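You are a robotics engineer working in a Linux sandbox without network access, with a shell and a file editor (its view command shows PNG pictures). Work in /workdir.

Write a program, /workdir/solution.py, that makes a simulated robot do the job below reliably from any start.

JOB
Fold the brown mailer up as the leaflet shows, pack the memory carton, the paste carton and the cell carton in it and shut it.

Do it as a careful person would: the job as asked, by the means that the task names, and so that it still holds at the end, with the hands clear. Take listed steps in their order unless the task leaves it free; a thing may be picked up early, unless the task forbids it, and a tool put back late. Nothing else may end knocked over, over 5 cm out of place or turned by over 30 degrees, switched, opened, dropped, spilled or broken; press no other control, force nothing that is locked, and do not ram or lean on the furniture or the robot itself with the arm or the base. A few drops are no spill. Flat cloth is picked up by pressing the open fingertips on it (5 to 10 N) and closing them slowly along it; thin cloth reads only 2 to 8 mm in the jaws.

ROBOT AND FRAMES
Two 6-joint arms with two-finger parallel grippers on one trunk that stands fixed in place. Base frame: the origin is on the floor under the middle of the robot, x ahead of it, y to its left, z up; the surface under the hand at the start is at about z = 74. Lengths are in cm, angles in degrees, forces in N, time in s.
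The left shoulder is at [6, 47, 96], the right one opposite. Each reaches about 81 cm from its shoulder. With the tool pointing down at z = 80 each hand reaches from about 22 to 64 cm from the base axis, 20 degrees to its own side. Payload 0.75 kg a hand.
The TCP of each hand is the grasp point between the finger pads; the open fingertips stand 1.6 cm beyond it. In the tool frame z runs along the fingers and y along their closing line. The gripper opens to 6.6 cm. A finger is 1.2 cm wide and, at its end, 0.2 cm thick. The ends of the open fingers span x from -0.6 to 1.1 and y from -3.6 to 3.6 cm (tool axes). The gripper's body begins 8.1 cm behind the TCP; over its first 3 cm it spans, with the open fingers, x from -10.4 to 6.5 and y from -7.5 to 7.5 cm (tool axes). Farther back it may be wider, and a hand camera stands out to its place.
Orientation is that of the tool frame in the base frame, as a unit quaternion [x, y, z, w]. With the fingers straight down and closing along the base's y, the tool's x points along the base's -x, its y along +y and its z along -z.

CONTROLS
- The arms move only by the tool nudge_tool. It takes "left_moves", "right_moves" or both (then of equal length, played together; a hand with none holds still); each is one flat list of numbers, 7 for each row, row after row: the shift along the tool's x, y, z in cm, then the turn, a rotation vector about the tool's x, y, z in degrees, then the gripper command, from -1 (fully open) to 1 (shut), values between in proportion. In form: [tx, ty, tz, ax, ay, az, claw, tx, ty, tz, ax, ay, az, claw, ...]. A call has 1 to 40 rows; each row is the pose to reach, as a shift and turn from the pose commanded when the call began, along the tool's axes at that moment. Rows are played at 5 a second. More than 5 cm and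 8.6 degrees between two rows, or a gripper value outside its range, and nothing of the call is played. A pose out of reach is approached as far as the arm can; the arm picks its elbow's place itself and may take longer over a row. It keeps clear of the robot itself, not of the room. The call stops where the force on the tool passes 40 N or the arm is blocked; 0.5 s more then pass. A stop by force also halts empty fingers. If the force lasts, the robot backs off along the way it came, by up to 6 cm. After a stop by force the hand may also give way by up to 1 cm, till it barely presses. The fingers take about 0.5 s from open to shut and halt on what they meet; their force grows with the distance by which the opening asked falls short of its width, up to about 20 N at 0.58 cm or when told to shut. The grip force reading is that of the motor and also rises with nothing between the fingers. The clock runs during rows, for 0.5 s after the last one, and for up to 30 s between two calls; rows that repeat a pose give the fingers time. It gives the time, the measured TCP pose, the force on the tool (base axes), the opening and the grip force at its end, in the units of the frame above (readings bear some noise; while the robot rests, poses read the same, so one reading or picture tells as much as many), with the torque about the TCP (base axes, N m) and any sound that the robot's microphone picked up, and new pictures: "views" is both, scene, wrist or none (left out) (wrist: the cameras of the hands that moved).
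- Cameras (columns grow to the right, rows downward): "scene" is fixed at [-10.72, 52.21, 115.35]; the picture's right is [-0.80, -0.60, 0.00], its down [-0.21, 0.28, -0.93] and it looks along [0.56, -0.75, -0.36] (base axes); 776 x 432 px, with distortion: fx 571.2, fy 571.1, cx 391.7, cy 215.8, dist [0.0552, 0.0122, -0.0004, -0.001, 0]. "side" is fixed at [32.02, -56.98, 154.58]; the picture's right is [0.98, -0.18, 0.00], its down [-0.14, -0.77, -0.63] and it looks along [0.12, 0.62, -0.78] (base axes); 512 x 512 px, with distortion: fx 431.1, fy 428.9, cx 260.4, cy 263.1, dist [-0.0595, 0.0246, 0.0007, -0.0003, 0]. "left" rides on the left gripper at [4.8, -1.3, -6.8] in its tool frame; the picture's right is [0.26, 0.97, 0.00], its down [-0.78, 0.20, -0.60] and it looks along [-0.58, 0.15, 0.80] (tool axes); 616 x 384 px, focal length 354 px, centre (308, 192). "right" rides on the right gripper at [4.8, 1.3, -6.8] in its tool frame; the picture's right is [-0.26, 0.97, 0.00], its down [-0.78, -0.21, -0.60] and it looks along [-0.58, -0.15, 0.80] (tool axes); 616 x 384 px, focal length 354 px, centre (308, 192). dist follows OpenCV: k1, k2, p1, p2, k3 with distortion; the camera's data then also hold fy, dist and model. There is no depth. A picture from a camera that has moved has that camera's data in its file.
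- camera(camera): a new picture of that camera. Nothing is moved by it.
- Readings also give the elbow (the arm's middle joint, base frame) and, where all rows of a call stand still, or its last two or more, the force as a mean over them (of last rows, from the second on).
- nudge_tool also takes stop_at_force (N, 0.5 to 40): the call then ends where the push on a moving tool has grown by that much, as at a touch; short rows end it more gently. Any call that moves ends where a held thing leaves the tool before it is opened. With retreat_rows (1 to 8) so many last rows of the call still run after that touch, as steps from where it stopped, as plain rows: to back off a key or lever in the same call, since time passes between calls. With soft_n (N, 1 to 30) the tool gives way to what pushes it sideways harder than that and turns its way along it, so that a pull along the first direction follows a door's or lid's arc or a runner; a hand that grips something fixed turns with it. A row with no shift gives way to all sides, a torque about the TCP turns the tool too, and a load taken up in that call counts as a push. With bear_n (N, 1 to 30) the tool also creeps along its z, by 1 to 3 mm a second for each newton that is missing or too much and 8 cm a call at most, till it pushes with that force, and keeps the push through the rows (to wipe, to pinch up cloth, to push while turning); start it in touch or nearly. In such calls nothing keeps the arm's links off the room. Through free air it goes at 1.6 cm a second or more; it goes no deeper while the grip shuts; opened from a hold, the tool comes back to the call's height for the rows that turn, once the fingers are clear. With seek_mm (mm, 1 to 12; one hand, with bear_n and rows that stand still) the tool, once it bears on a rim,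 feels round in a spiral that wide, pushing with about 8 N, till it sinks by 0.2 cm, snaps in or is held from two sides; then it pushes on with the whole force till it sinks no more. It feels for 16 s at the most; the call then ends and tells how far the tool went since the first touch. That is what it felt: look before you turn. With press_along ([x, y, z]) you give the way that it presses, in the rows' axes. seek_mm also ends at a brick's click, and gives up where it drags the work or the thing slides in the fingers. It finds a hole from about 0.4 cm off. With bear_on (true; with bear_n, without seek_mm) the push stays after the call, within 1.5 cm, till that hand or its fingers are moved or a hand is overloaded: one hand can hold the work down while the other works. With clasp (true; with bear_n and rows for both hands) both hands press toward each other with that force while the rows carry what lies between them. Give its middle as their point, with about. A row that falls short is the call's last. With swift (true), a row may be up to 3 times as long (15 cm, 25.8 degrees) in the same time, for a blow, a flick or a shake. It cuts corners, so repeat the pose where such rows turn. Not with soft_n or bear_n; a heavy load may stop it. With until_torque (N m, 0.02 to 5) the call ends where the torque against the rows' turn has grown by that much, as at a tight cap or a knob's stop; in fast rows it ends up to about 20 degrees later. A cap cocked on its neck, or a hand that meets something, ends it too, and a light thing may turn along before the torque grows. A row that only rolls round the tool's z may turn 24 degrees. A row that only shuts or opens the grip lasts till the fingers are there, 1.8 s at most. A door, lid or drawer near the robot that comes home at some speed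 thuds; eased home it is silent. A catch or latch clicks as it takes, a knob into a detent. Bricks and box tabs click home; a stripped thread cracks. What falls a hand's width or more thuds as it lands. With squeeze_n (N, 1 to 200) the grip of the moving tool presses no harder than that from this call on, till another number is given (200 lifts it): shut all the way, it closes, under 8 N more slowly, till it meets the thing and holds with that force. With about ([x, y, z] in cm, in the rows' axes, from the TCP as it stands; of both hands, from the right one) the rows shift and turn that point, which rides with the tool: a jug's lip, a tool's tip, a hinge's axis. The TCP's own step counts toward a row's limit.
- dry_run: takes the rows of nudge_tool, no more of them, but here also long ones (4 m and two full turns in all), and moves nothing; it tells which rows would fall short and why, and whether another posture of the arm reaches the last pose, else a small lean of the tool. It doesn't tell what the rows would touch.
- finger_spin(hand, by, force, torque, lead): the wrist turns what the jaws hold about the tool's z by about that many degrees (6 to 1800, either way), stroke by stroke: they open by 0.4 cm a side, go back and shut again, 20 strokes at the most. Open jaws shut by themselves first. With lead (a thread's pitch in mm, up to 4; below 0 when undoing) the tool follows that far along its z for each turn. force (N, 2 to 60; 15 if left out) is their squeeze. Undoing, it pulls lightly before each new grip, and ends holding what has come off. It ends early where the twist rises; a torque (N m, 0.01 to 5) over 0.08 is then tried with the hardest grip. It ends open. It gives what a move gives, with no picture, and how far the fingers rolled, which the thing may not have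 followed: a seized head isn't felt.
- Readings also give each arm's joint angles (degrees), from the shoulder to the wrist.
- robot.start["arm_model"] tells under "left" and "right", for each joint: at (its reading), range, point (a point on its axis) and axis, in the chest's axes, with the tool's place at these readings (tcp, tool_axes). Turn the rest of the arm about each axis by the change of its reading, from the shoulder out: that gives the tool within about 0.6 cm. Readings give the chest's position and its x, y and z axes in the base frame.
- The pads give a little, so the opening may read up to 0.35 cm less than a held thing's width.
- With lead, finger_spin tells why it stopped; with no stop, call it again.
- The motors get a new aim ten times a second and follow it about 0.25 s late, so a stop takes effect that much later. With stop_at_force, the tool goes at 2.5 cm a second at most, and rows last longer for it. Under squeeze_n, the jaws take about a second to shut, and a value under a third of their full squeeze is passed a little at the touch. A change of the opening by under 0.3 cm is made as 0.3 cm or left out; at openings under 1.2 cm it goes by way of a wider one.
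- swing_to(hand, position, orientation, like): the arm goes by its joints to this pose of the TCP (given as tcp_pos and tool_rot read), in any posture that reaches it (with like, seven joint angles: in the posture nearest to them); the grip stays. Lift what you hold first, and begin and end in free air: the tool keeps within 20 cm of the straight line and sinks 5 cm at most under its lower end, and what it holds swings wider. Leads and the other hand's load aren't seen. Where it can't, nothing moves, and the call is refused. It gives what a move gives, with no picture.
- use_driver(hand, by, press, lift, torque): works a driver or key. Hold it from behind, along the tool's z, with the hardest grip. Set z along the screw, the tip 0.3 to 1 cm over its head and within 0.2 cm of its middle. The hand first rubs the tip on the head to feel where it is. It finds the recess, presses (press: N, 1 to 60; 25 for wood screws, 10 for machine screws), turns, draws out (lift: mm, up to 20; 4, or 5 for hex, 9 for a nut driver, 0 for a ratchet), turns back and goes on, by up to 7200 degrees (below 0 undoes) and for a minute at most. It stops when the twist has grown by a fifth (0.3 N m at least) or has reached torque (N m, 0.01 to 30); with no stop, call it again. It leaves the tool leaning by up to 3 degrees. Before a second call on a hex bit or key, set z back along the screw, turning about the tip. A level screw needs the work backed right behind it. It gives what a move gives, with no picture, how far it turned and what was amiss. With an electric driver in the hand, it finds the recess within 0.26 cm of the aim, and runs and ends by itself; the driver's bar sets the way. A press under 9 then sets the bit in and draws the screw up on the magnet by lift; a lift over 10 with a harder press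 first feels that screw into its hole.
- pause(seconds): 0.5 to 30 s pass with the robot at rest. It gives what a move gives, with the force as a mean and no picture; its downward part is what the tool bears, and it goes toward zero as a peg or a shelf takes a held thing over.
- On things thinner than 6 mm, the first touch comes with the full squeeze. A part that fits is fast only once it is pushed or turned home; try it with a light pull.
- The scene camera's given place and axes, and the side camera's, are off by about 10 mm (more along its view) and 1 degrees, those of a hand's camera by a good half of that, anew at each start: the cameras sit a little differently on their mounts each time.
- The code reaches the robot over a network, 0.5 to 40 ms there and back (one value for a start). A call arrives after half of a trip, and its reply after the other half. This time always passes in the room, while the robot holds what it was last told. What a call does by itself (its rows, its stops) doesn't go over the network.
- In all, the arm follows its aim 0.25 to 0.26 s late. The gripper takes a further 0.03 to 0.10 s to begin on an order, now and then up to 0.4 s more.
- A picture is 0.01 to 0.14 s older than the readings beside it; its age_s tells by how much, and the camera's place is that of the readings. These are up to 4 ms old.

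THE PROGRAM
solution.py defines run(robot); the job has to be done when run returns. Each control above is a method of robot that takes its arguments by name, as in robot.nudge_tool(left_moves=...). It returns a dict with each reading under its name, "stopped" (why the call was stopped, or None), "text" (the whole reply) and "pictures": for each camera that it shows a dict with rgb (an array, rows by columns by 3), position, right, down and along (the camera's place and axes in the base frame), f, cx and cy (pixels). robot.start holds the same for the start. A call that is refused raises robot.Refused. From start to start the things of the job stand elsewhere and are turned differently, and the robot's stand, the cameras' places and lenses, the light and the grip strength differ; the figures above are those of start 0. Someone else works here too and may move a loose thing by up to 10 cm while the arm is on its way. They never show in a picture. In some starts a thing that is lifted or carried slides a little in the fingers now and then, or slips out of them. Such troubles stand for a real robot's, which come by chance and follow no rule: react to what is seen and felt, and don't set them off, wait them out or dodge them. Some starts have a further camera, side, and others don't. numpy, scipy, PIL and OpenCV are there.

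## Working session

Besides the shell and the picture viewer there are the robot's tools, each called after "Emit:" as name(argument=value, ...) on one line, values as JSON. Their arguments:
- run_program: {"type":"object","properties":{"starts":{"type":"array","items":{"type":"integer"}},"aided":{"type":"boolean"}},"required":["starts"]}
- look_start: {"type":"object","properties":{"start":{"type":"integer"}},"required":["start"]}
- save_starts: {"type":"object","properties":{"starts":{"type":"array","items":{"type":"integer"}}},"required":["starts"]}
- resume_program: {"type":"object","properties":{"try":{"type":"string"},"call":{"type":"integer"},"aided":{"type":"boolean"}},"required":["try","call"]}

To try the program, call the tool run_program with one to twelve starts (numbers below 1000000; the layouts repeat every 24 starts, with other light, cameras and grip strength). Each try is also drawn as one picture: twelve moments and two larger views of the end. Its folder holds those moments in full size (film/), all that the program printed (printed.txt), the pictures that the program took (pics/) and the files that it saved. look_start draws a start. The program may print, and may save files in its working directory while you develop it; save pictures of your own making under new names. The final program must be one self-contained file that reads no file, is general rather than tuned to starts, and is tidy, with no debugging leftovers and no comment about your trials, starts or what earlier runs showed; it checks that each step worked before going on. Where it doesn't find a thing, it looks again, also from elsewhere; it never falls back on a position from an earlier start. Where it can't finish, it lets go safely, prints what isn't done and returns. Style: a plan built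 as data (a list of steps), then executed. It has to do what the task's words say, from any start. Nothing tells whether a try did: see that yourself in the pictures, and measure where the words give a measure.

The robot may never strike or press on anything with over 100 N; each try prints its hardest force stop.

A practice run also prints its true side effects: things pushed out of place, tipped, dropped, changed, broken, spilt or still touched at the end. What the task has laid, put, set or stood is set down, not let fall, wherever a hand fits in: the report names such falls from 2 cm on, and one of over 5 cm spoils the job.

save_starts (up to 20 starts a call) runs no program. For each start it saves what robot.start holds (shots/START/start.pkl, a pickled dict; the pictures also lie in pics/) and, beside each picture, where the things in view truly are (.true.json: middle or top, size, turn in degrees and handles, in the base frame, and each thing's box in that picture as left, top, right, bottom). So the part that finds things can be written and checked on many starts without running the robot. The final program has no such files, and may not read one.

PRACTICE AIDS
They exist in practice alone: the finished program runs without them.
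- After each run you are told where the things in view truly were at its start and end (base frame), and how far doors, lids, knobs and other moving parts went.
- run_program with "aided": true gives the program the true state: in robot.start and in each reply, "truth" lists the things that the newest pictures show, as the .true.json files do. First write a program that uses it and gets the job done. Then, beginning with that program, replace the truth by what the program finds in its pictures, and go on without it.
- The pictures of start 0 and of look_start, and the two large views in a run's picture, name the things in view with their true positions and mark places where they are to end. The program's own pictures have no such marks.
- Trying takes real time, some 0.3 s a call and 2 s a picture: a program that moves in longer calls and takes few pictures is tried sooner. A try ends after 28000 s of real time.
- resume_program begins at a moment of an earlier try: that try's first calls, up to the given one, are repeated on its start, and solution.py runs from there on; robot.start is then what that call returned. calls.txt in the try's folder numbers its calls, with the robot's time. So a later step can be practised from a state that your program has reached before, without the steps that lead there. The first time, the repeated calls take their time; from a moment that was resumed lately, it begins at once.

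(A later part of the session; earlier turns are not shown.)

```bash
cd /workdir && cat src/fold.py
```

```text
# ---------------------------------------------------------------- a hand at work

class Worker:
    """One hand. Poses about the mailer are written for the left hand; the right one mirrors them."""

    def __init__(self, bench, side):
        self.bench, self.side, self.body, self.arm = bench, side, bench.body, bench.body[side]

    def pose(self, *args, **options):
        return frame_at(self.bench.mailer.place, self.side)(*args, **options)

    def move(self, *poses, **options):
        self.body.move(**options, **{self.side: list(poses)})

    def swing(self, pose, dwell=0):
        self.body.swing(dwell, **{self.side: pose})

    def choose(self, poses, *choices, **options):
        return self.body.choose(self.side, poses, *choices, **options)

    def own(self, panel):
        return f"{self.side} {panel}"

    def approach(self, pose):
        """Goes to a pose near the mailer. Unless the other hand holds it, it may have been moved meanwhile."""
        self.swing(pose, dwell=0 if self.bench.holder else 2)
        if not self.bench.holder:
            self.bench.confirm(self.side)

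    def expect(self, angles):
        """Names the creases about to be worked, each with the angles at which it may end; the likeliest first."""
        self.bench.outcomes = [dict(zip(angles, choice)) for choice in product(*angles.values())]

    def withdraw(self):
        self.bench.stand_by(self.side)
        self.bench.inspect()

    def touch(self, pose, force, step=0.4):
        self.move(pose.raised(1.6))
        self.move(pose.raised(0.5), pose.pushing(force), step=step, dwell=1)

    def loosen(self):
        """Comes away from whatever the hand touches or pinches."""
        hand = self.arm.goal
        if hand.tip[2] < TABLE + STAND_BY[0][2] - 1 or hand.shut or self.arm.width < 1:
            loose = hand.opened(min(self.arm.width + 3, OPEN) if hand.shut else hand.width)
            self.move(hand.raised(0), loose, loose, loose.backed(3).raised(1.5), loose.backed(7).raised(5), squeeze=200)

    def let_go(self):
        self.loosen()
        self.bench.stand_by(self.side)


def release(bench):
    if bench.holder:
        worker, bench.holder = bench.holder[0], None
        worker.let_go()


def steer(bench, goal):
    """One stage of the blank's way to a place, with fingertips that press on it."""
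    body, force = bench.body, 9
    end, ways = next_stage(bench, bench.mailer.place[:3], goal, hindrance(bench, *bench.cartons.values()))
    body.swing(2, **{side: way[0].raised(6) for side, way in ways.items()})
    bench.confirm(*ways)
    body.move(**{side: way[0].raised(1.5) for side, way in ways.items()})
    body.move(step=0.4, dwell=1, **{side: [way[0].raised(0.5), way[0].pushing(force)] for side, way in ways.items()})
    body.move(step=1, dwell=1, **{side: [
        replace(hand, push=force * (ahead / max(2 * np.linalg.norm(ahead), 0.2) - (0, 0, 1)))
        for hand, ahead in zip(way, np.gradient([hand.tip for hand in way], axis=0))] for side, way in ways.items()})
    body.move(**{side: [way[-1].pushing(force), way[-1].raised(0.7), way[-1].raised(6)] for side, way in ways.items()})
    bench.mailer.place[:3] = end
    bench.stand_by(*ways)
    bench.inspect()


# ---------------------------------------------------------------- folding
# Folded card springs back, so each crease is bent well past its place and kept there a while.

ENDS = {"back": 1, "front": -1}
EAR_LENGTH = 4.55


class Folder(Worker):
    """The holds and strokes that make the box."""

    def hold(self, way):
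        release(self.bench)
        way(self)
        self.bench.holder = self, way
        self.bench.inspect()

    def press(self, spot, angles, force):
        self.approach(self.pose((*spot, 6), aim(*angles)))
        self.touch(self.pose((*spot, 0.35), aim(*angles)), force)

    def press_floor(self):
        """Bears on the floor with the hand turned so that both walls can rise beside it."""
        def poses(camera):
            return [self.pose((-1.5, 1, z), aim(-80, 45, camera)) for z in (0.35, 6)]

        self.press((-1.5, 1), (-80, 45, *self.choose(poses, (15, 25, 0, 35, -12, 45))), 14)

    def press_side(self):
        self.press((1, 13.5), (-90, 43, 180), 18)

    def press_rim(self):
        """Bears on the side wall's top with both fingertips, beside the lid's way."""
        def pose(y, z, inward=0.0, down=0.0):
            return self.pose((-0.7, y, z), aim(-90, 40, -90), 5.8, push=(0, -inward, -down))

        self.approach(pose(12, 12))
        self.move(pose(8.3, 8.5))
        self.move(pose(8.3, 7.4), pose(8.2, 6.9, 2, 12), step=0.4, dwell=2)

    def wall_grip(self, width, part=0.0, place=None):
        """Jaws round the front wall, `part` of the way from upright to how it leans;
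        between the wings once they are bent."""
        frame = frame_at(self.bench.mailer.place if place is None else place, self.side)
        lean = part * 5 * cos(self.bench.folds["front wall"])
        y, tilt = (-2, 25) if self.bench.folds[self.own("wing")] > 45 else (3, 40)
        return frame((-WALL_X - lean, y, 4.2), aim(-90, tilt, 90), width, shut=width <= CARD)

    def pinch_wall(self, force=8):
        grip = self.wall_grip
        self.approach(grip(4, 1).raised(9))
        self.move(grip(4, 1).raised(3), grip(4, 1), grip(2.5, 0.5), grip(1.5))
        self.move(grip(CARD), dwell=3)
        self.move(grip(CARD).pushing(force), dwell=1)
        if not 0.1 < self.arm.width < 0.7:
            raise Failed("the front wall isn't between the fingers")

    def drag_box(self, goal):
        self.pinch_wall(force=0)
        before = self.bench.mailer.folded({})
        start = before.place[:3]
        places = np.linspace(start, start + (*(goal - start)[:2], wrap(goal[2] - start[2])), 6)
        self.move(*(self.wall_grip(CARD, place=place) for place in places), step=1, turn=4, dwell=3)
        self.bench.mailer.place[:3] = places[-1]
        self.bench.take_along(before)
        self.let_go()
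        self.bench.inspect()

    def ear_frame(self, end, x, wall=None):
        """Axes on the crease of an ear: y out along the flat ear, z off its wall."""
        name, sign = f"{end} wall", SIDES[self.side]
        axes, shift = self.bench.mailer.folded({} if wall is None else {name: wall}).frames()[name]
        return Frame(shift + axes @ vec(x * ENDS[end], EAR_Y * sign, 0), axes * (1, sign, 1))

    def scoop_ear(self, end):
        """One fingertip stands by the crease; the other takes the ear's edge, close to the table, and turns it up."""
        def pose(lean, angle=-2.5, shut=False):
            axes = rot_x(angle) @ rot_y(-lean) @ aim(90, 0, 180)
            return self.ear_frame(end, 8)((0, -1.3, CARD), axes, EAR_LENGTH + 0.9 if shut else OPEN, -1, shut=shut)

        pose = partial(pose, *self.choose(lambda lean: [pose(lean), pose(lean, 38, True)], (0, 5, 10, 15, -8)))
        self.approach(pose().raised(6))
        self.expect({self.own(f"{end} ear"): (17, 0)})
        self.touch(pose(), 10, step=0.3)
        self.move(pose(shut=True).pushing(10), dwell=6, squeeze=7)
        self.move(*(pose(angle, True).pushing(10) for angle in (-5, -5, 38)), turn=7.5)
        eased, loose = pose(38, True).raised(0.5, shut=False), pose(38)
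        self.move(eased, eased, loose.raised(1), loose.raised(1), loose.raised(6), squeeze=200)
        self.withdraw()

    def lift_wall(self, end):
        """Slips a finger under the bent ear, pinches it, and lifts its wall by it."""
        ear, wall = (self.bench.folds[name] for name in (self.own(f"{end} ear"), f"{end} wall"))
        along, top, rest = aim(-90, 40, 180)[:, 2], 65, 29

        def edge(angle):
            return vec(0, EAR_LENGTH * cos(angle), CARD / 2 + EAR_LENGTH * sin(angle))

        def under(x, pitch, angle=ear, out=0.0, up=0.0):
            tip = edge(angle) + along * min(0.62 * edge(ear)[2] / cos(40), 2) + (0, out, up)
            return self.ear_frame(end, x)(tip, aim(-90, 40, 180) @ rot_y(pitch * ENDS[end]), 3.3, 1)

        def grip(x, pitch, angle, width=CARD, force=0.0):
            return self.ear_frame(end, x, angle)((0, 1.22, 1.6), aim(-90, 40, 180) @ rot_y(pitch * ENDS[end]),
                                                 width, 0, (0, 0, force), width <= CARD)

        way = self.choose(lambda *way: [under(*way, out=2.2), grip(*way, wall), grip(*way, top)],
                          (8.2, 7.2), (25, 18, 10, 2))
        under, grip = partial(under, *way), partial(grip, *way)
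        self.approach(under(out=2.2, up=6))
        self.expect({f"{end} wall": (27, 14, 0), self.own(f"{end} ear"): (24, 5)})
        self.move(under(out=2.2, up=1.5))
        self.move(under(out=2.2, up=0.3), under(out=1.2), under(out=-0.3),
                  *(under(angle) for angle in (25, 35) if angle > ear), grip(wall, 2), step=0.7)
        self.move(grip(wall), dwell=3)
        self.move(*(grip(angle, force=4) for angle in np.linspace(wall + 7, top, 9)), dwell=1)
        self.move(*(grip(top + (rest - top) * part, force=4 - 4 * part) for part in np.linspace(0, 1, 6)))
        loose = grip(rest, 2.5)
        self.move(loose, loose, loose.backed(4), loose.backed(4).raised(5))
        self.withdraw()

    def fork(self, angle, force=0.0, y=None, gap=0.0, low=True, width=4.0):
        """Open jaws round the side of the lid, whose back rests on one fingertip."""
        radius = 8.6 if low else np.interp(angle, (30, 88, 114), (18, 18.6, 8.6))
        y = np.interp(angle, (60, 90), (6.2 if low else 4, 6.2)) if y is None else y
        along = aim(np.interp(angle, (30, 88, 114, 143), (-70, -90, -82, -80)),
                    np.interp(angle, (88, 114, 143), (64, 58, 56)), 0)[:, 2]
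        normal = vec(-sin(angle), 0, cos(angle))
        tip = vec(WALL_X + radius * cos(angle), y, CARD / 2 + radius * sin(angle)) - (CARD / 2 + gap) * normal
        return self.pose(tip, facing(along, normal), width, -1, normal * force)

    def sweep_back(self, top=143, seconds=15):
        """Leads the back wall over by the lid: far out while it is low, near its crease from upright on."""
        folds = self.bench.folds
        low = folds["back wall"] > 55
        start = folds["back wall"] + folds["lid"] * (0.3 if low else 0.65)
        fork = partial(self.fork, low=low, width=5 if top < 100 else 4)
        self.approach(fork(start, y=17 if low else 12, gap=2).raised(4))
        flattened = {self.own("back ear"): (0,)} if top > 100 else {}
        self.expect({"back wall": (86, 72, 58, 43, 28), "lid": (0, 20), **flattened})
        self.move(fork(start, y=15 if low else 11, gap=2), fork(start, gap=2), fork(start))
        self.move(*(fork(angle, min((angle - start) / 20, np.interp(angle, (90, 114, 140), (1.5, 2.8, 4))))
                    for angle in np.linspace(start, top, 2 + int((top - start) / 7))), step=2)
        self.body.wait(seconds)
        self.move(*(fork(angle, (angle - 83) / 25, low=True) for angle in np.linspace(top, 83, 2 + (top - 83) // 9)),
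                  fork(83, gap=2, low=True), fork(83, y=16, gap=2, low=True))
        self.withdraw()

    def sweep_front(self, top=143, seconds=10):
        """The shut fingers push the front wall over from outside."""
        def pose(angle, force=0.0, gap=0.0):
            x, z = ((6.22 * cos(angle) + 0.45, 6.22 * sin(angle) - 1.3) if angle <= 90 else
                    (4.9 * cos(angle) + 0.45 * sin(angle), 4.9 * sin(angle) - 0.35 * cos(angle)))
            return self.pose((-WALL_X - x - gap, -5, CARD / 2 + z), aim(0, 22, 180),
                             push=force * vec(sin(angle), 0, cos(angle)))

        start = self.bench.folds["front wall"]
        self.approach(pose(start, gap=1).raised(7))
        self.expect({"front wall": (84, 65, 46, 28), self.own("front ear"): (0,)})
        self.move(pose(start, gap=1))
        self.move(*(pose(angle, min(4, (angle - start) / 9)) for angle in np.linspace(start, top, 12)))
        self.body.wait(seconds)
        self.move(*(pose(angle, (angle - 85) / 17) for angle in np.linspace(top, 85, 5)[1:]),
                  pose(78, gap=1), pose(78, gap=1).raised(9))
        self.withdraw()

    def fold_ear(self, end):
        """The shut fingers lead an ear in about its crease. At the back they begin low, since the
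        wall gives way, and the gripper has to be in front of the lid's wing before it goes in."""
        sign, back = ENDS[end], end == "back"
        hinge = 5.3 + 2.5 * cos(self.bench.folds[f"{end} wall"])

        def pose(angle, force=0.0, gap=0.55, out=0.0):
            radius, z, tilt, azimuth = (np.interp(angle, (20, 42, 75), values) for values in (
                (3.7, 3.4, 3.1), (1.9, 2, 3.3), (54, 55, 60), (-86, -78, -72)))
            x = np.interp(angle, (60, 130), (hinge, 6.4))
            if not back:
                x, radius, z, tilt, azimuth = hinge, np.interp(angle, (42, 75), (2.8, 3.1)), 3.5, 61, -90
            y = EAR_Y + out + radius * cos(angle) + 0.3 * sin(angle)
            return self.pose((sign * (x - radius * sin(angle) + gap * cos(angle)), y, z),
                             aim(azimuth, tilt, azimuth - 90), push=-force * vec(sign * cos(angle), sin(angle), 0))

        self.approach(pose(0, gap=2.4, out=3.5).raised(5))
        self.expect({self.own(f"{end} ear"): (92, 65, 35, 5), f"{end} wall": (70, 85) if back else (88,)})
        self.move(pose(0, gap=2.4, out=3).raised(0.5), pose(0, gap=2.2), step=2)
        self.move(pose(0, 2.5), pose(20, 2.5), pose(42, 2.5), step=1.2, dwell=1)
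        self.move(*(pose(angle, 2) for angle in np.linspace(58, 162 if back else 138, 7)), step=1.2)
        self.body.wait(8)
        self.move(*map(pose, (135, 120, 105, 85, 70)), pose(70).backed(6), pose(70).backed(7).raised(6), step=1.2)
        self.withdraw()

    def lift_side(self):
        """A finger pad takes the flat side's outer edge and lifts it by friction."""
        def pose(y, z, inward=0.0, down=0.0):
            return self.pose((-2.5, y, z), aim(-90, 20, 180), 3, 1, (0, -inward, -down))

        def arc(angle, force=0.0, out=0.0):
            radius = np.interp(angle, (0, 3, 6, 10, 15, 22, 30, 60), (12.98, 12.96, 12.9, 12.75, 12.5, 12.2, 12, 11.8))
            return pose(SIDE_Y + radius * cos(angle) + out, 0.1 + radius * sin(angle),
                        force * cos(angle), force * sin(angle) / 2)

        self.approach(pose(EDGE_Y + 1.2, 6))
        self.expect({self.own("outer wall"): (32, 16, 0)})
        self.touch(pose(EDGE_Y + 1.2, 0.1), 2)
        self.move(pose(EDGE_Y + 1, 0.1, 1.5, 2), pose(EDGE_Y, 0.1, 1.5, 2), pose(EDGE_Y, 0.1, 4, 2), step=0.3, dwell=1)
        self.move(*(arc(angle, 4) for angle in (1, 3, 6, 10, 15, 22, 30, 41, 52, 63, 74)), dwell=5)
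        self.move(arc(59, out=1.2), arc(44, out=2.5), arc(29, out=3.7), arc(29, out=3.7).raised(4))
        self.withdraw()

    def roll_pose(self, lean, outer, top, inner, force=2.5, gap=0.0):
        """One fingertip on the inner wall's back; the other comes to lie outside the outer wall."""
        angle = outer + top + inner
        along = np.interp(angle, (55, 140, 200, 235), (3.2, 3.2, 4, 4.2))
        y, z, _ = (vec(SIDE_Y, CARD / 2, 0) + (TOP_Y - SIDE_Y) * heading(outer)
                   + (INNER_Y - TOP_Y) * heading(outer + top) + along * heading(angle)
                   + (CARD / 2 + 0.26 * max(sin(angle), 0) + gap) * heading(angle - 90))
        tilt = np.interp(angle, (55, 120, 200, 250), (45, 32, 14, 0))
        axes = rot_y(np.interp(angle, (55, 150), (0, -lean))) @ aim(-90, tilt, 180)
        return self.pose((-0.7, y, max(z, CARD)), axes, np.interp(angle, (125, 170, 195, 225), (0, 6, 6, 4.4)), -1,
                         force * vec(0, -sin(angle), cos(angle)))

    def roll_side(self):
        """Rolls the side wall up and over the ears, pinches it flat and slides its tab home."""
        def pinch(lean, y, z, tilt, width, force, shut=True):
            return self.pose((-0.7, y, z), rot_y(-lean) @ aim(-90, tilt, 180), width, -1, (0, force, 0), shut)

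        lean, = self.choose(lambda lean: [pinch(lean, 6, 2.1, -6, 2.9, 0)], (21, 25, 29, 33))
        pinch, roll = partial(pinch, lean), partial(self.roll_pose, lean)
        creases = [self.own(name) for name in ("outer wall", "wall top", "inner wall")]
        start, clicks = vec(*(self.bench.folds[name] for name in creases)), self.body.clicks
        under, out = roll(*start, 0, 1.5), self.bench.mailer.axes[:, 1] * SIDES[self.side]
        self.approach(under.moved(5.5 * out).raised(5))
        self.bench.outcomes = [dict(zip(creases, angles)) for angles in (
            (90, 85, 95), (70, 60, 70), (47, 53, 44), (40, 25, 20), (25, 5, 10))]
        self.move(under.moved(4 * out).raised(0.5), under)
        self.move(*(roll(*start + vec(91 - start[0], 8, 8) * part, 1.5 * part) for part in np.linspace(0, 1, 5)),
                  step=1.5)
        self.move(*(roll(91, top, 12) for top in (45, 60, 75, 85)), step=1.5)
        self.move(*(roll(91, 90, inner) for inner in (20, 32, 45)), step=1)
        self.move(pinch(5.4, 2.7, 0, 4, 2, False), pinch(6.3, 2.1, -6, 2.9, 3, False), step=1)
        self.move(pinch(6.6, 2.1, -6, 2.4, 3), dwell=3)
        self.move(pinch(7.6, 2.6, 0, 1.4, 5), pinch(8, 3, 5, 1, 5), turn=3, dwell=3)
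        self.move(pinch(8, 2.6, 0, 1, 0), dwell=1)
        self.move(pinch(8, 2.6, 0, 1, 0), dwell=3, squeeze=7)
        self.move(pinch(8, 1.4, 0, 1, 0).pushing(16), step=0.3, dwell=3)
        loose = self.arm.goal.opened(3)
        self.move(*[pinch(8, 1.4, 0, 1, 0)] * 2, loose, loose, loose.backed(7), loose.backed(7).raised(4), squeeze=200)
        if self.body.clicks > clicks:
            self.bench.lock(self.side)
        self.withdraw()

    def seat_side(self):
        """Presses on the rolled wall's top till its tab clicks into the slot."""
        top, clicks = self.pose((0, 8.5, 6.7), rot_y(-21) @ aim(-90, 0, 180)), self.body.clicks
        self.approach(top.raised(6))
        self.touch(top, 10)
        self.move(top.pushing(14), dwell=3)
        self.move(top.raised(1), top.raised(6))
        self.withdraw()
        if self.body.clicks > clicks or self.bench.folds[self.own("outer wall")] > 84:
            self.bench.lock(self.side)

    def fold_wing(self):
        def pose(angle, force=0.0, gap=0.55, radius=4.3):
            azimuth = np.interp(angle, (20, 110), (-90, -70))
            tip = WALL_X - radius * sin(angle) + gap * cos(angle), WING_Y + radius * cos(angle) + 0.4 * sin(angle), 11.6
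            return self.pose(tip, aim(azimuth, 75, azimuth - 90), push=-force * heading(angle))

        self.approach(pose(0, gap=2, radius=9))
        self.expect({self.own("wing"): (98, 75, 50, 25, 0)})
        self.move(pose(0, gap=2))
        self.move(*(pose(angle, 2.7) for angle in np.linspace(0, 158, 13)), step=1.3)
        self.body.wait(8)
        self.move(*map(pose, (150, 130, 110, 90, 75)), pose(75).backed(5), step=1.5)
        self.withdraw()

    def view_profile(self):
        """Withdraws by way of a place from which the lid and the tuck show from the side."""
        self.swing(self.pose((1, 17, 16), aim(-90, 30, 75), OPEN), dwell=3)
        profile = self.bench.view(self.side)
        self.bench.stand_by(self.side)
        self.bench.track([profile, *map(self.bench.view, self.bench.mounts)])

    def lift_lid(self):
        """The shut fingers come in under the tuck from the side and lead a lid that hangs open back past upright."""
        def pose(tilt, lid, force=0.0, y=5.0):
            return self.pose(on_tuck(lid, tuck, 3, -0.7) + (0, y, 0), aim(-90, tilt, 180),
                             push=force * vec(cos(lid), 0, sin(lid)))

        lid, tuck = self.bench.folds["lid"], self.bench.folds["tuck"]
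        way = np.linspace(lid, -15, 9)
        pose = partial(pose, *self.choose(
            lambda tilt: [pose(tilt, lid, y=12).raised(-2.5), *(pose(tilt, angle) for angle in way)], (70, 62, 54)))
        self.approach(pose(lid, y=15).raised(2))
        self.expect({"lid": (5, 25, lid), "tuck": (tuck,)})
        self.move(pose(lid, y=12).raised(-2.5), pose(lid).raised(-2.5), step=1.5)
        self.move(*(pose(angle, 2) for angle in way), step=1.5)
        self.body.wait(6)
        self.move(pose(0), pose(15), pose(25), pose(25, y=14), step=1.5)
        self.view_profile()

    def fold_tuck(self):
        """Pinches the tuck from above and turns it forward."""
        def pose(lean, lid, tuck, force=0.0, width=CARD):
            axes = rot_y(-lid - tuck - min(force, max(tuck, 0))) @ aim(-90, lean, 90)
            return self.pose(on_tuck(lid, tuck, 2) + (0, 2, 0), axes, width, shut=width <= CARD).pushing(force)

        lid, tuck = self.bench.folds["lid"], self.bench.folds["tuck"]
        way = np.linspace((lid, tuck), (-3, 96), 14)
        pose = partial(pose, *self.choose(lambda lean: [pose(lean, *angles) for angles in way], (0, 6, 12, 18)))
        self.approach(self.pose(on_tuck(lid, tuck, 7.3) + (0, 2, 0), aim(-35, max(lid + tuck + 10, 20), 90), 5))
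        self.expect({"tuck": (55, 30, 5), "lid": (0, 15)})
        self.move(pose(lid, tuck, width=4))
        self.move(pose(lid, tuck), dwell=3)
        self.move(*(pose(*angles, 4) for angles in way))
        self.body.wait(10)
        self.move(pose(-2, 90, 3), pose(-1, 75, 2), pose(0, 60))
        loose = pose(0, 60, width=4)
        self.move(loose, loose, loose.backed(7))
        self.view_profile()

    def shut_lid(self):
        """Open jaws straddle the corner of lid and tuck, bend the tuck in and lead it
        behind the front wall; then the fingertip that rests on the lid presses it shut."""
        def corner(lean, lid, tuck, gap, force):
            tilt, spot = max(0, lid - 25), on_tuck(lid, tuck, 3.8, CARD / 2)
            depth = CARD / 2 - (spot - on_tuck(lid, tuck, 0)) @ vec(cos(lid), 0, sin(lid))
            axes = rot_y(-tilt) @ aim(-90, lean, 90)
            return self.pose(spot, axes, depth / cos(lid - tilt) + gap, -1).pushing(force)

        start, tucks = max(self.bench.folds["lid"], 0), np.linspace(self.bench.folds["tuck"] + 5, 118, 5)
        caught = max(start, 25)
        lean, = self.choose(lambda lean: [corner(lean, start, tucks[0], 0.6, 0).backed(5)], (0, 6, 12, 18))
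        corner = partial(corner, lean)
        self.approach(corner(start, tucks[0], 0.6, 0).backed(5))
        self.expect({"lid": (90, 78, 62, 45, 28, 10), "tuck": (92, 60)})
        self.move(corner(start, tucks[0], 0.6, 0).backed(1),
                  *(corner(start, tuck, 0.6, force) for tuck, force in zip(tucks, (0, 3, 4, 5, 6))),
                  *(corner(lid, 120, 0.4, 6) for lid in np.linspace(start, caught, 4)[1:]), step=1.2)
        self.move(corner(caught, 122, -0.2, 4), squeeze=11, dwell=3)
        self.move(*(corner(lid, 122, -0.2, 4) for lid in np.linspace(caught, 64, 6)[1:]), step=1.5)
        self.move(self.on_lid(68, 4, 15, 4.2), self.on_lid(70, 5, 0, 4.8), self.on_lid(76, 5, 0), squeeze=200, step=1.2)
        if self.arm.now(self.arm.goal.finger).tip[2] > self.arm.goal.tip[2] + 1.2:
            raise Failed("the tuck doesn't go down behind the front wall")
        release(self.bench)
        self.push_lid(80, 12)

    def on_lid(self, lid, force, tilt=8, width=OPEN):
        return self.pose(on_tuck(lid, 0, 6.5 - LID_LENGTH, CARD / 2), rot_y(-tilt) @ aim(-90, 7, 90), width, 1,
                         -force * vec(cos(lid), 0, sin(lid)))

    def push_lid(self, lid, force):
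        self.move(self.on_lid(lid, 7), self.on_lid(90, force), step=1.2, dwell=5)
        self.body.wait(5)
        self.move(*(self.on_lid(90, 0).raised(height) for height in (0, 1, 9)))
        self.view_profile()

    def press_lid(self):
        """Presses home a lid whose tuck is in."""
        lid = self.bench.folds["lid"]
        self.approach(self.on_lid(lid, 0).raised(6))
        self.expect({"lid": (90, lid)})
        self.move(self.on_lid(lid, 0).raised(1))
        self.push_lid(lid, 18)


def on_tuck(lid, tuck, along, off=0.0):
    """A point `along` the tuck from its crease and `off` its back, with the back wall upright."""
    def way(angle):
        return vec(-sin(angle), 0, cos(angle))

    return (vec(WALL_X, 0, CARD / 2 + WALL_HEIGHT) + LID_LENGTH * way(lid)
            + along * way(lid + tuck) + off * way(lid + tuck - 90))
```

```bash
cd /workdir && ls runs/077_start237 && sed -n '598,630p' runs/077_start237/calls.txt | cut -c1-200 && cat runs/077_start237/printed.txt && cat dev/pc.py && cat dev/sim.py
```

```text
calls.txt
film
film.png
pics
printed.txt
solution.py
598 1093.8 s nudge_tool
599 1099.7 s nudge_tool
600 1110.2 s pause
601 1112.1 s nudge_tool
602 1113.9 s nudge_tool
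603 1118.8 s nudge_tool
604 1118.8 s camera
605 1122.0 s nudge_tool
606 1122.0 s camera
607 1122.0 s camera
608 1122.0 s camera
609 1122.0 s camera
610 1134.0 s nudge_tool
611 1137.0 s nudge_tool
612 1138.3 s nudge_tool
613 1140.8 s nudge_tool
614 1143.0 s nudge_tool
615 1145.5 s nudge_tool
616 1150.0 s nudge_tool
617 1152.4 s nudge_tool
618 1157.9 s pause
619 1159.8 s nudge_tool
620 1163.1 s nudge_tool
621 1163.1 s camera
622 1166.3 s nudge_tool
623 1166.3 s camera
624 1166.3 s camera
625 1166.3 s camera
626 1166.4 s camera
627 1190.9 s nudge_tool
628 1190.9 s camera
629 1190.9 s camera
630 1192.2 s nudge_tool
Trouble with 'pack the cartons': the left arm can't reach [57.7  4.7 78.9].
Trouble with 'pack the cartons': the left arm can't reach [57.7  4.7 78.9].
Trouble with 'pack the cartons': there is no way to move a carton.
Trouble with 'pack the cartons': there is no way to move a carton.
Trouble with 'pack the cartons': there is no way to move a carton.
Trouble with 'pack the cartons': there is no way to move a carton.
The mailer is folded, packed and shut.
# pc.py run cols scale call... : tile the pictures of camera calls of a pure run
import cv2,glob,sys,numpy as np
run=glob.glob('/workdir/runs/'+sys.argv[1])[0];cols=int(sys.argv[2]);sc=float(sys.argv[3])
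calls=[int(l.split()[0]) for l in open(run+'/calls.txt') if 'camera' in l]
fs=[f for f in sorted(glob.glob(run+'/pics/*.png')) if not f.split('/')[-1].startswith('000')]
assert len(fs)==len(calls),(len(fs),len(calls))
M=dict(zip(calls,fs));ims=[]
for a in sys.argv[4:]:
    crop=None
    if '@' in a: a,c=a.split('@');crop=list(map(int,c.split(',')))
    for n in (range(int(a.split('-')[0]),int(a.split('-')[1])+1) if '-' in a else [int(a)]):
        if n in M:
            i=cv2.imread(M[n])
            if crop: i=i[crop[1]:crop[3],crop[0]:crop[2]]
            k=sc*616/i.shape[1] if i.shape[1]>=i.shape[0]*1.6 else sc*384/i.shape[0]
            i=cv2.resize(i,None,fx=k,fy=k,interpolation=cv2.INTER_CUBIC)
            ims.append(cv2.putText(i,f"{n} {M[n].split('_')[-1][:-4]}",(5,18),0,.6,(0,255,255),2))
H=max(i.shape[0] for i in ims);W=max(i.shape[1] for i in ims);ims=[cv2.copyMakeBorder(i,0,H-i.shape[0],0,W-i.shape[1],0) for i in ims]
while len(ims)%cols: ims.append(np.zeros_like(ims[0]))
cv2.imwrite('/tmp/m.png',np.vstack([np.hstack(ims[i:i+cols]) for i in range(0,len(ims),cols)]))
# kinematic dry run of the whole plan: python3 dev/sim.py [-v] starts...
exec(open('/workdir/dev/v.py').read())
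_c=open('/workdir/dev/clear.py').read();exec(_c[:_c.index('def pdist')])
from scipy.spatial import cKDTree
import inspect as _i,io,contextlib
D=pickle.load(open('/tmp/D.pkl','rb'));VERB='-v' in sys.argv;D.update({f'r{k}':(*v,0) for k,v in pickle.load(open('/tmp/SV.pkl','rb')).items()})
def where(): return '/'.join(f.function for f in _i.stack(0)[::-1] if f.filename in('fold','pack','plan') and f.function not in('achieve','move','<lambda>','act','hold','swing','press'))
def one(s):
    B,V,T=D[s];B.lost=set();B.viewpoints=list(VIEWPOINTS);Body.anchor=lambda b,h:0
    for a in B.body.arms.values(): a.anchored=True
    for v in V:
        if not hasattr(v,'cover'): v.cover=np.where(v.masked,0,np.inf)
    B.holder=None;B.body.carrying=False;B.locked=set();B.barred=set();B.laid=set();B.outcomes=[{}];B.table,B.tables=bare_tables(V,B.mailer,B.cartons.values());B.flat_place=flat_place(B)
    B.blanks=B.blanks[:1] or [B.mailer.at(*B.mailer.place[:3])];B.clutter=hindrance(B)>0;out=[];st=dict(rows=0,calls=0,looks=0);seen=set()
    def warn(*a):
        k=(where(),a[0],a[1] if isinstance(a[1],str) else 0)
        if k not in seen: seen.add(k);out.append(f'[{k[0]} '+' '.join(map(str,a))+']')
    def send(b,plan,opt):
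        st['rows']+=len(plan)+2.5;st['calls']+=1;free=any(f.function=='swing' for f in _i.stack(0))
        pts=np.vstack([B.mailer.gather('rim'),B.mailer.gather('spread')]);pts=pts[pts[:,2]>74.6]
        names=np.array([n for n in B.mailer.frames()])
        for row in plan[::-2]:
            H={h:row[h][2] if h in row else b[h].goal for h in SIDES}
            if VERB:
                G={h:gparts(h,H[h]) for h in H};d=cKDTree(np.vstack(list(G['left'].values()))).query(np.vstack(list(G['right'].values())),distance_upper_bound=4)[0].min()
                if d<2.3: warn('ARMS',round(d,1))
            for h in row:
                e=b[h].ease([H[h]])
                if e<0: warn('ease',h,round(e,2))
                if VERB and free and len(pts):
                    d=cKDTree(pts).query(np.vstack(list(G[h].values())))[0].min()
                    if d<.8: warn('near',h,round(d,1))
                if 'Packer' not in where() and not any(k in where() for k in('pack','carry','slide')):
                    c=clearance([H[h]],np.vstack([c.gather('rim') for n,c in B.cartons.items() if not B.mailer.holds(c)]+[np.zeros((1,3))]))
                    if c<.7: warn('carton',h,round(c,1))
        for h,(t,a,g) in plan[-1].items(): b[h].command=b[h].read=(t,a);b[h].goal=g;b[h].width=g.width
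        if 'roll_side' in where(): b.clicks+=1
    Body.send=send;Body.wait=lambda b,t:st.update(rows=st['rows']+5*t)
    Bench.view=lambda b,n:st.update(looks=st['looks']+1);Bench.track=lambda b,v:(b.folds.update(b.outcomes[0]),b.__dict__.update(outcomes=[{}]));Bench.look_at_carton=Bench.look_at_load=lambda b,n,h:b.view(h)
    Bench.calibrate=lambda b,*a:b.blanks.append(0) or True
    def logged(name):
        f=ORIG[name]
        def g(w,n,*a):
            if not VERB or 1: out.append(f"{w.side[0]}{name}:{n[0]}{a[0]}"+(f'>{a[1].round().astype(int).tolist()}' if len(a)>1 else ''))
            return f(w,n,*a)
        setattr(Packer,name,g)
    for n in ORIG: logged(n)
    t0=time.time();B.stand_by(*SIDES);o=io.StringIO()
    with contextlib.redirect_stdout(o):
        for step in make_plan(B):
            if not achieve(B,step): out.append('FAILED '+step.what);break
    out=list(dict.fromkeys(out))
    return f"{s} {B.flat_place[:2]} {st['rows']/5:.0f}s {st['calls']}c {st['looks']}p cpu{time.time()-t0:.0f} "+' '.join(out).replace(', ',',')+' '+' | '.join(dict.fromkeys(o.getvalue().splitlines()))
ORIG={n:getattr(Packer,n) for n in('carry','slide','pack')}
from multiprocessing import Pool
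S=[a if a[0]=='r' else int(a) for a in sys.argv[1:] if a!='-v'] or [k for k in D if isinstance(k,str)]+[s for s in range(24) if s not in(0,3,7,9,20,22,1,5,10,11,13,15,21)]
with Pool(min(len(S),os.cpu_count())) as P:
    for r in P.imap(one,S): print(r,flush=True)
```

```bash
cd /workdir && cat src/model.py && cat dev/x.sh dev/aid.py && cat /tmp/cfg.py
```

```text
# ---------------------------------------------------------------- the things
# The mailer's frame lies on the table under the middle of its floor: x points to the
# lid, y to the left. All outlines are those of the flat blank.

CARD = 0.3
WALL_X, WALL_HEIGHT, LID_LENGTH = 5.15, 6.3, 9.94
SIDE_Y, EAR_Y, WING_Y = 8.82, 8.5, 7.71
TOP_Y, INNER_Y, EDGE_Y = 15.13, 15.82, 21.8


def mirrored(half):
    return half + [(x, -y) for x, y in half[::-1]]


class Face:
    """A flat convex piece of a thing, with points spread along its edges and over it."""

    def __init__(self, outline, thickness, spacing):
        corners = np.array(outline, float)
        sides = np.roll(corners, -1, 0) - corners
        lengths = np.linalg.norm(sides, axis=1)
        normals = sides[:, ::-1] * (1, -1) / lengths[:, None]
        self.normals = normals * np.sign(((corners - corners.mean(0)) * normals).sum(1))[:, None]
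        self.limits = (corners * self.normals).sum(1)
        self.thickness = thickness
        self.corners = np.c_[corners, np.full(len(corners), thickness / 2)]
        self.rim, self.outward = np.array([
            ((*corner + side * along / length, thickness / 2), (*normal, 0))
            for corner, side, length, normal in zip(corners, sides, lengths, self.normals) if length > 0.9
            for along in np.linspace(0.3, length - 0.3, max(2, int(length / spacing)))]).swapaxes(0, 1)
        grid = corners.mean(0) + np.mgrid[-4:5, -4:5].reshape(2, -1).T * 4 * spacing
        grid = grid[self.holds(grid, -0.2)]
        self.spread = np.c_[grid, np.full(len(grid), thickness / 2)]

    def holds(self, points, margin=0.0):
        return (points[:, :2] @ self.normals.T <= self.limits + margin).all(1)


class Thing:
    """Something made of faces. `place` is x, y, turn, lift, pitch and roll."""
    halo = np.zeros((0, 3))

    def __init__(self, name, place):
        self.name = name
        self.place = np.r_[place, np.zeros(6 - len(place))].astype(float)

    @property
    def origin(self):
        return vec(self.place[0], self.place[1], TABLE + self.place[3])

    @property
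    def axes(self):
        return rot_z(self.place[2]) @ rot_y(self.place[4]) @ rot_x(self.place[5])

    def point(self, *own):
        return self.origin + self.axes @ own

    def at(self, *place):
        """A likeness of the thing at another place."""
        other = copy(self)
        Thing.__init__(other, self.name, place)
        return other

    def gather(self, kind):
        """The faces' corners, rim or spread points in the base frame."""
        return np.vstack([getattr(self.faces[name], kind) @ axes.T + shift
                          for name, (axes, shift) in self.frames().items()])

    def pierce(self, eye, points):
        """For rays from the eye through the points: how far along them (1 at the
        point) the first face lies, and that face's normal."""
        first, normal = np.full(len(points), np.inf), np.zeros((len(points), 3))
        for name, (axes, shift) in self.frames().items():
            face, start, way = self.faces[name], (eye - shift) @ axes, (points - eye) @ axes
            far = (face.thickness / 2 - start[2]) / np.where(way[:, 2] == 0, 1e-9, way[:, 2])
            hit = (far > 0) & (far < first) & face.holds(start + way * far[:, None], 0.1)
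            first[hit], normal[hit] = far[hit], axes[:, 2]
        return first, normal


def panels():
    """name: (parent, a point of the crease, the way out from it, outline)."""
    table = {
        "floor": (None, (0, 0), (1, 0), mirrored([(-5.15, 8.82), (5.15, 8.82)])),
        "front wall": ("floor", (-5.15, 0), (-1, 0), mirrored([(-11.37, 8.5), (-5.15, 8.5)])),
        "back wall": ("floor", (5.15, 0), (1, 0), mirrored([(5.15, 8.5), (11.45, 8.5)])),
        "lid": ("back wall", (11.45, 0), (1, 0), mirrored([(11.45, 7.71), (21.39, 7.71)])),
        "tuck": ("lid", (21.39, 0), (1, 0), mirrored([(21.39, 7.22), (25, 7.2), (26.42, 6.62), (27.02, 5.2)]))}
    ear = [(5.5, 8.5), (5.5, 12.6), (5.75, 13.05), (9.6, 13.05), (11.1, 10.7), (11.2, 8.5)]
    for side, s in SIDES.items():
        for name, parent, y, outline in (
                ("front ear", "front wall", EAR_Y, [(-x, y) for x, y in ear]),
                ("back ear", "back wall", EAR_Y, ear),
                ("wing", "lid", WING_Y, [(11.75, 7.71), (11.8, 8.5), (12.3, 9.7), (13.7, 11.4), (16, 13),
                                         (19, 13), (20.72, 7.71)]),
                ("outer wall", "floor", SIDE_Y, [(-5.3, 8.82), (-5.3, 15.13), (5.3, 15.13), (5.3, 8.82)]),
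                ("wall top", f"{side} outer wall", TOP_Y,
                 [(-4.95, 15.13), (-4.91, 15.82), (4.91, 15.82), (4.95, 15.13)]),
                ("inner wall", f"{side} wall top", INNER_Y,
                 [(-4.91, 15.82), (-4.6, 21.8), (4.6, 21.8), (4.91, 15.82)])):
            table[f"{side} {name}"] = (parent, (0, s * y), (0, s), [(x, s * y) for x, y in outline])
    return table


PANELS = panels()
CREASES = list(PANELS)[1:]


class Mailer(Thing):
    """Where the mailer lies, and how far each crease is folded (degrees)."""
    faces = {name: Face(panel[3], CARD, 0.7) for name, panel in PANELS.items()}

    def __init__(self, place, folds=()):
        super().__init__("mailer", place)
        self.folds = {**dict.fromkeys(PANELS, 0.0), **dict(folds)}

    def at(self, *place):
        return Mailer(place, self.folds)

    def folded(self, folds):
        return Mailer(self.place, {**self.folds, **folds})

    def become(self, other):
        self.place[:] = other.place
        self.folds.update(other.folds)

    def holds(self, thing):
        corners = (thing.gather("corners") - self.origin) @ self.axes
        return (np.abs(corners) < (WALL_X + 0.5, SIDE_Y, WALL_HEIGHT)).all()

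    def frames(self):
        """For each panel, axes and shift that take points of the flat blank to where it has them."""
        frames = {"floor": (self.axes, self.origin)}
        for name, (parent, crease, out, _) in PANELS.items():
            if parent:
                axes, shift = frames[parent]
                hinge = vec(*crease, CARD / 2)
                fold = rot_x(out[1] * self.folds[name]) if out[1] else rot_y(-out[0] * self.folds[name])
                frames[name] = axes @ fold, shift + axes @ (hinge - fold @ hinge)
        return frames


# ---------------------------------------------------------------- the cartons

CARTONS = {"memory": vec(8.2, 4.2, 1.6), "paste": vec(9.0, 2.6, 1.8), "cell": vec(5.2, 3.6, 1.6)}


class Carton(Thing):
    """A small box; its frame lies under its middle, with x along its length."""

    def __init__(self, name, place):
        super().__init__(name, place)
        self.shape(CARTONS[name])

    def shape(self, size):
        """Takes the length, width and height that it has as it lies."""
        self.size, self.faces, self.sides = size, {}, {}
        self.halo = np.array([(size / 2 + (2, 2, 0)) * (i, j, 1) for i, j in product((-1, 0, 1), repeat=2) if i or j])
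        for k, sign in product(range(3), (1, -1)):
            axes = np.roll(np.eye(3), 2 - k, 1) * (1, sign, sign)
            a, b, depth = np.abs(self.size @ axes) / 2
            self.faces[k, sign] = Face(mirrored([(-a, b), (a, b)]), 0, 0.35)
            self.sides[k, sign] = axes, axes[:, 2] * depth + vec(0, 0, self.size[2] / 2)

    def frames(self):
        own, origin = self.axes, self.origin
        return {name: (own @ axes, origin + own @ shift) for name, (axes, shift) in self.sides.items()}
#!/bin/bash
# x.sh [job.py ...]: solution = src/* (+ recorder + jobs)
cd /workdir; cat src/{core,model,sight,bench,layout,fold,pack,plan}.py > solution.py
if [ -n "$1" ]; then cat dev/rec.py "$@" >> solution.py; fi

# ---- dev: logging, truth override, resume
import builtins
AID=globals().get('AID',False);RESUME=globals().get('RESUME');UPTO=globals().get('UPTO');FROM=globals().get('FROM')
STATES={};TRACKS=[];LOGF=open('log.txt','w')
def log(*a): builtins.print(*a,file=LOGF,flush=True)
def short(n): return ''.join(w[0] for w in n.split()).upper().replace('LW','Lw').replace('RW','Rw') if 'wing' in n else ''.join(w[0] for w in n.split()).upper()
def tname(n): return n.replace('lid wing','wing').replace('tuck flap','tuck')
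def tplace(t,m=0): return vec(*t['centre'][:2],wrap(t['yaw']+90*m))
def state(B):
    return pickle.loads(pickle.dumps(dict(mounts=B.mounts,place=B.mailer.place,folds=B.folds,cartons={n:c.place for n,c in B.cartons.items()},
        table=None if B.table is None else np.packbits([B.table,B.tables]),flat=B.flat_place,blanks=[b.place for b in B.blanks],locked=B.locked,laid=B.laid,clicks=B.body.clicks,
        holder=B.holder and (B.holder[0].side,B.holder[1].__name__),T=B.body.robot.T,
        arms={h:dict(offset=a.offset,shift=a.shift,drift=a.drift,lens=a.lens,command=a.command,read=a.read,width=a.width,force=a.force,goal=dict(a.goal.__dict__)) for h,a in B.body.arms.items()})))
def restore(B,s,folders=None):
    B.mounts=s['mounts'];B.mailer.place[:]=s['place'];B.folds.update(s['folds']);B.flat_place=s['flat'];B.blanks=[Mailer(p) for p in s['blanks']];B.locked=s['locked']
    for n,p in s['cartons'].items(): B.cartons[n].place[:]=p
    B.laid=s.get('laid') or {n for n in CARTONS if B.mailer.holds(B.cartons[n])}
    if s['table'] is not None: B.table,B.tables=np.unpackbits(s['table'])[:2*CELLS[...,0].size].reshape(2,*CELLS.shape[:2])>0;B.clutter=hindrance(B)>0
    for h,d in s['arms'].items(): B.body[h].__dict__.update(d,goal=Hand(**d['goal']))
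    B.holder=s['holder'] and (Folder(B,s['holder'][0]),getattr(Folder,s['holder'][1]))
Worker.__eq__=lambda a,b:a.side==b.side
def fresh(R,k):
    F={}
    for e in R.log[-k:]:
        for t in e[3].get('truth',[]): F[tname(t['name'].replace('brown mailer ',''))]=t
    return F
_track=Bench.track;SAID={}
def track(B,views):
    outcomes=B.outcomes;R=B.body.robot;s=state(B);t0=time.process_time();err=None;creases=list(outcomes[0])
    try: _track(B,views)
    except Failed as e: err=e
    F=fresh(R,len(views));TRACKS.append(dict(n=R.n,k=len(views),creases=creases,outcomes=outcomes,state=s,F=F,place=B.mailer.place.copy(),folds=dict(B.folds)))
    o=f'  #{R.n} t{B.body.reply["time_s"]:.0f} cpu{time.process_time()-t0:.1f}'
    if 'brown mailer' in F:
        m=F['brown mailer'];p=tplace(m,1);d=B.mailer.place[:3]-p;d[2]=wrap(d[2]);o+=f" M{p.round(1).tolist()} e{d.round(1).tolist()}"+(f" tilt{m['tilt']}" if m['tilt'] else '')
    for n in CREASES:
        if n in F:
            v=F[n]['now'];d=B.folds[n]-v
            if abs(SAID.get(n,0)-v)>2.5 or abs(d)>5 or n in creases: o+=f' {short(n)}={v:.0f}'+(f'({d:+.0f})' if abs(d)>3 else '');SAID[n]=v
            if AID: B.folds[n]=v
        elif n in creases: o+=f' {short(n)}=?({B.folds[n]:.0f})'
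    log(o.replace(', ',','),err or '')
    if err and not AID: raise err
Bench.track=track
_fit=Bench.fit_carton
def fit_carton(B,name,views,*a,**k):
    R=B.body.robot;s=state(B);ok=_fit(B,name,views,*a,**k);t=R.T.get(name+' carton');c=B.cartons[name];o=f'  #{R.n} {name}{"" if c.size[1]>c.size[2] else "/side"} {ok:.2f} {c.place.round(1).tolist()}'
    TRACKS.append(dict(n=R.n,k=len(views),carton=name,state=s,F=fresh(R,len(views)),place=c.place.copy(),a=a,kw=k))
    if t:
        d=np.r_[c.point(0,0,c.size[2]/2)-t['centre'],(c.place[2]-t['yaw']+90)%180-90];o+=f" e{d.round(1).tolist()} tilt{t['tilt']}"
    log(o.replace(', ',','));return ok
Bench.fit_carton=fit_carton
_note=Body.note
def note(b,r):
    _note(b,r);x=[l for l in r['text'].split('\n') if 'hear' in l]
    if x or r['stopped']: log(f'  #{b.robot.n}',*x,str(r['stopped'] or '')[:110])
Body.note=note
_achieve=achieve
def achieve(B,step):
    if not hasattr(step,'raw'):
        step.raw=step.act
        def act():
            R=B.body.robot;STATES[R.n]=dict(state(B),top=B.top);log(f'#{R.n} {step.what}')
            try: step.raw()
            except Failed as e: log(f'  #{R.n} FAILED {e}');raise
        step.act=act
    return _achieve(B,step)
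def print(*a): pass
def run(robot):
    R=Rec(robot);first=0
    if RESUME:
        old=pickle.load(open(f'/workdir/runs/{RESUME[0]}/states.pkl','rb'));s=old['states'][RESUME[1]];R.n=RESUME[1];R.T=s['T'];first=s['top']
        R.start=dict(robot.start,pictures=old['pictures'])
        for h in SIDES:
            a=s['arms'][h];R.start.update({h+'_tcp_pos':a['read'][0],h+'_tool_rot':Rotation.from_matrix(a['read'][1]).as_quat(),h+'_grip_width':a['width'],h+'_wrist_force':a['force']})
        R.start.setdefault('time_s',0)
    B=Bench(R);end='END'
    if RESUME: restore(B,s)
    try:
        if 'job' in globals(): B.top=first;job(B)
        else:
            for B.top,step in enumerate(make_plan(B)):
                if B.top<first: continue
                if step.what==UPTO: STATES[R.n]=dict(state(B),top=B.top);break
                if not achieve(B,step): recover(B);end='NOT DONE '+step.what;break
    except Exception:
        import traceback;end=traceback.format_exc()[-600:]
    finally:
        log(f'#{R.n}',end);builtins.print(end);R.save()
        pickle.dump(dict(states=STATES,tracks=TRACKS,pictures={c:dict(p,rgb=None) for c,p in R.start['pictures'].items()}),open('states.pkl','wb'))
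SPY=('shut_lid','lift_lid')
MISS={201:('T',85),203:('T',92),204:('O',(0.8,0,2.2)),205:('O',(0.5,0,1.6)),207:('T',92),208:('O',(0,0,3)),210:('O',(0.5,0,1.6)),211:('T',80)}
```

```bash
cd /workdir && python3 dev/pc.py 077_start237 3 0.85 604-609 621-626
```

```text
(no output)
```

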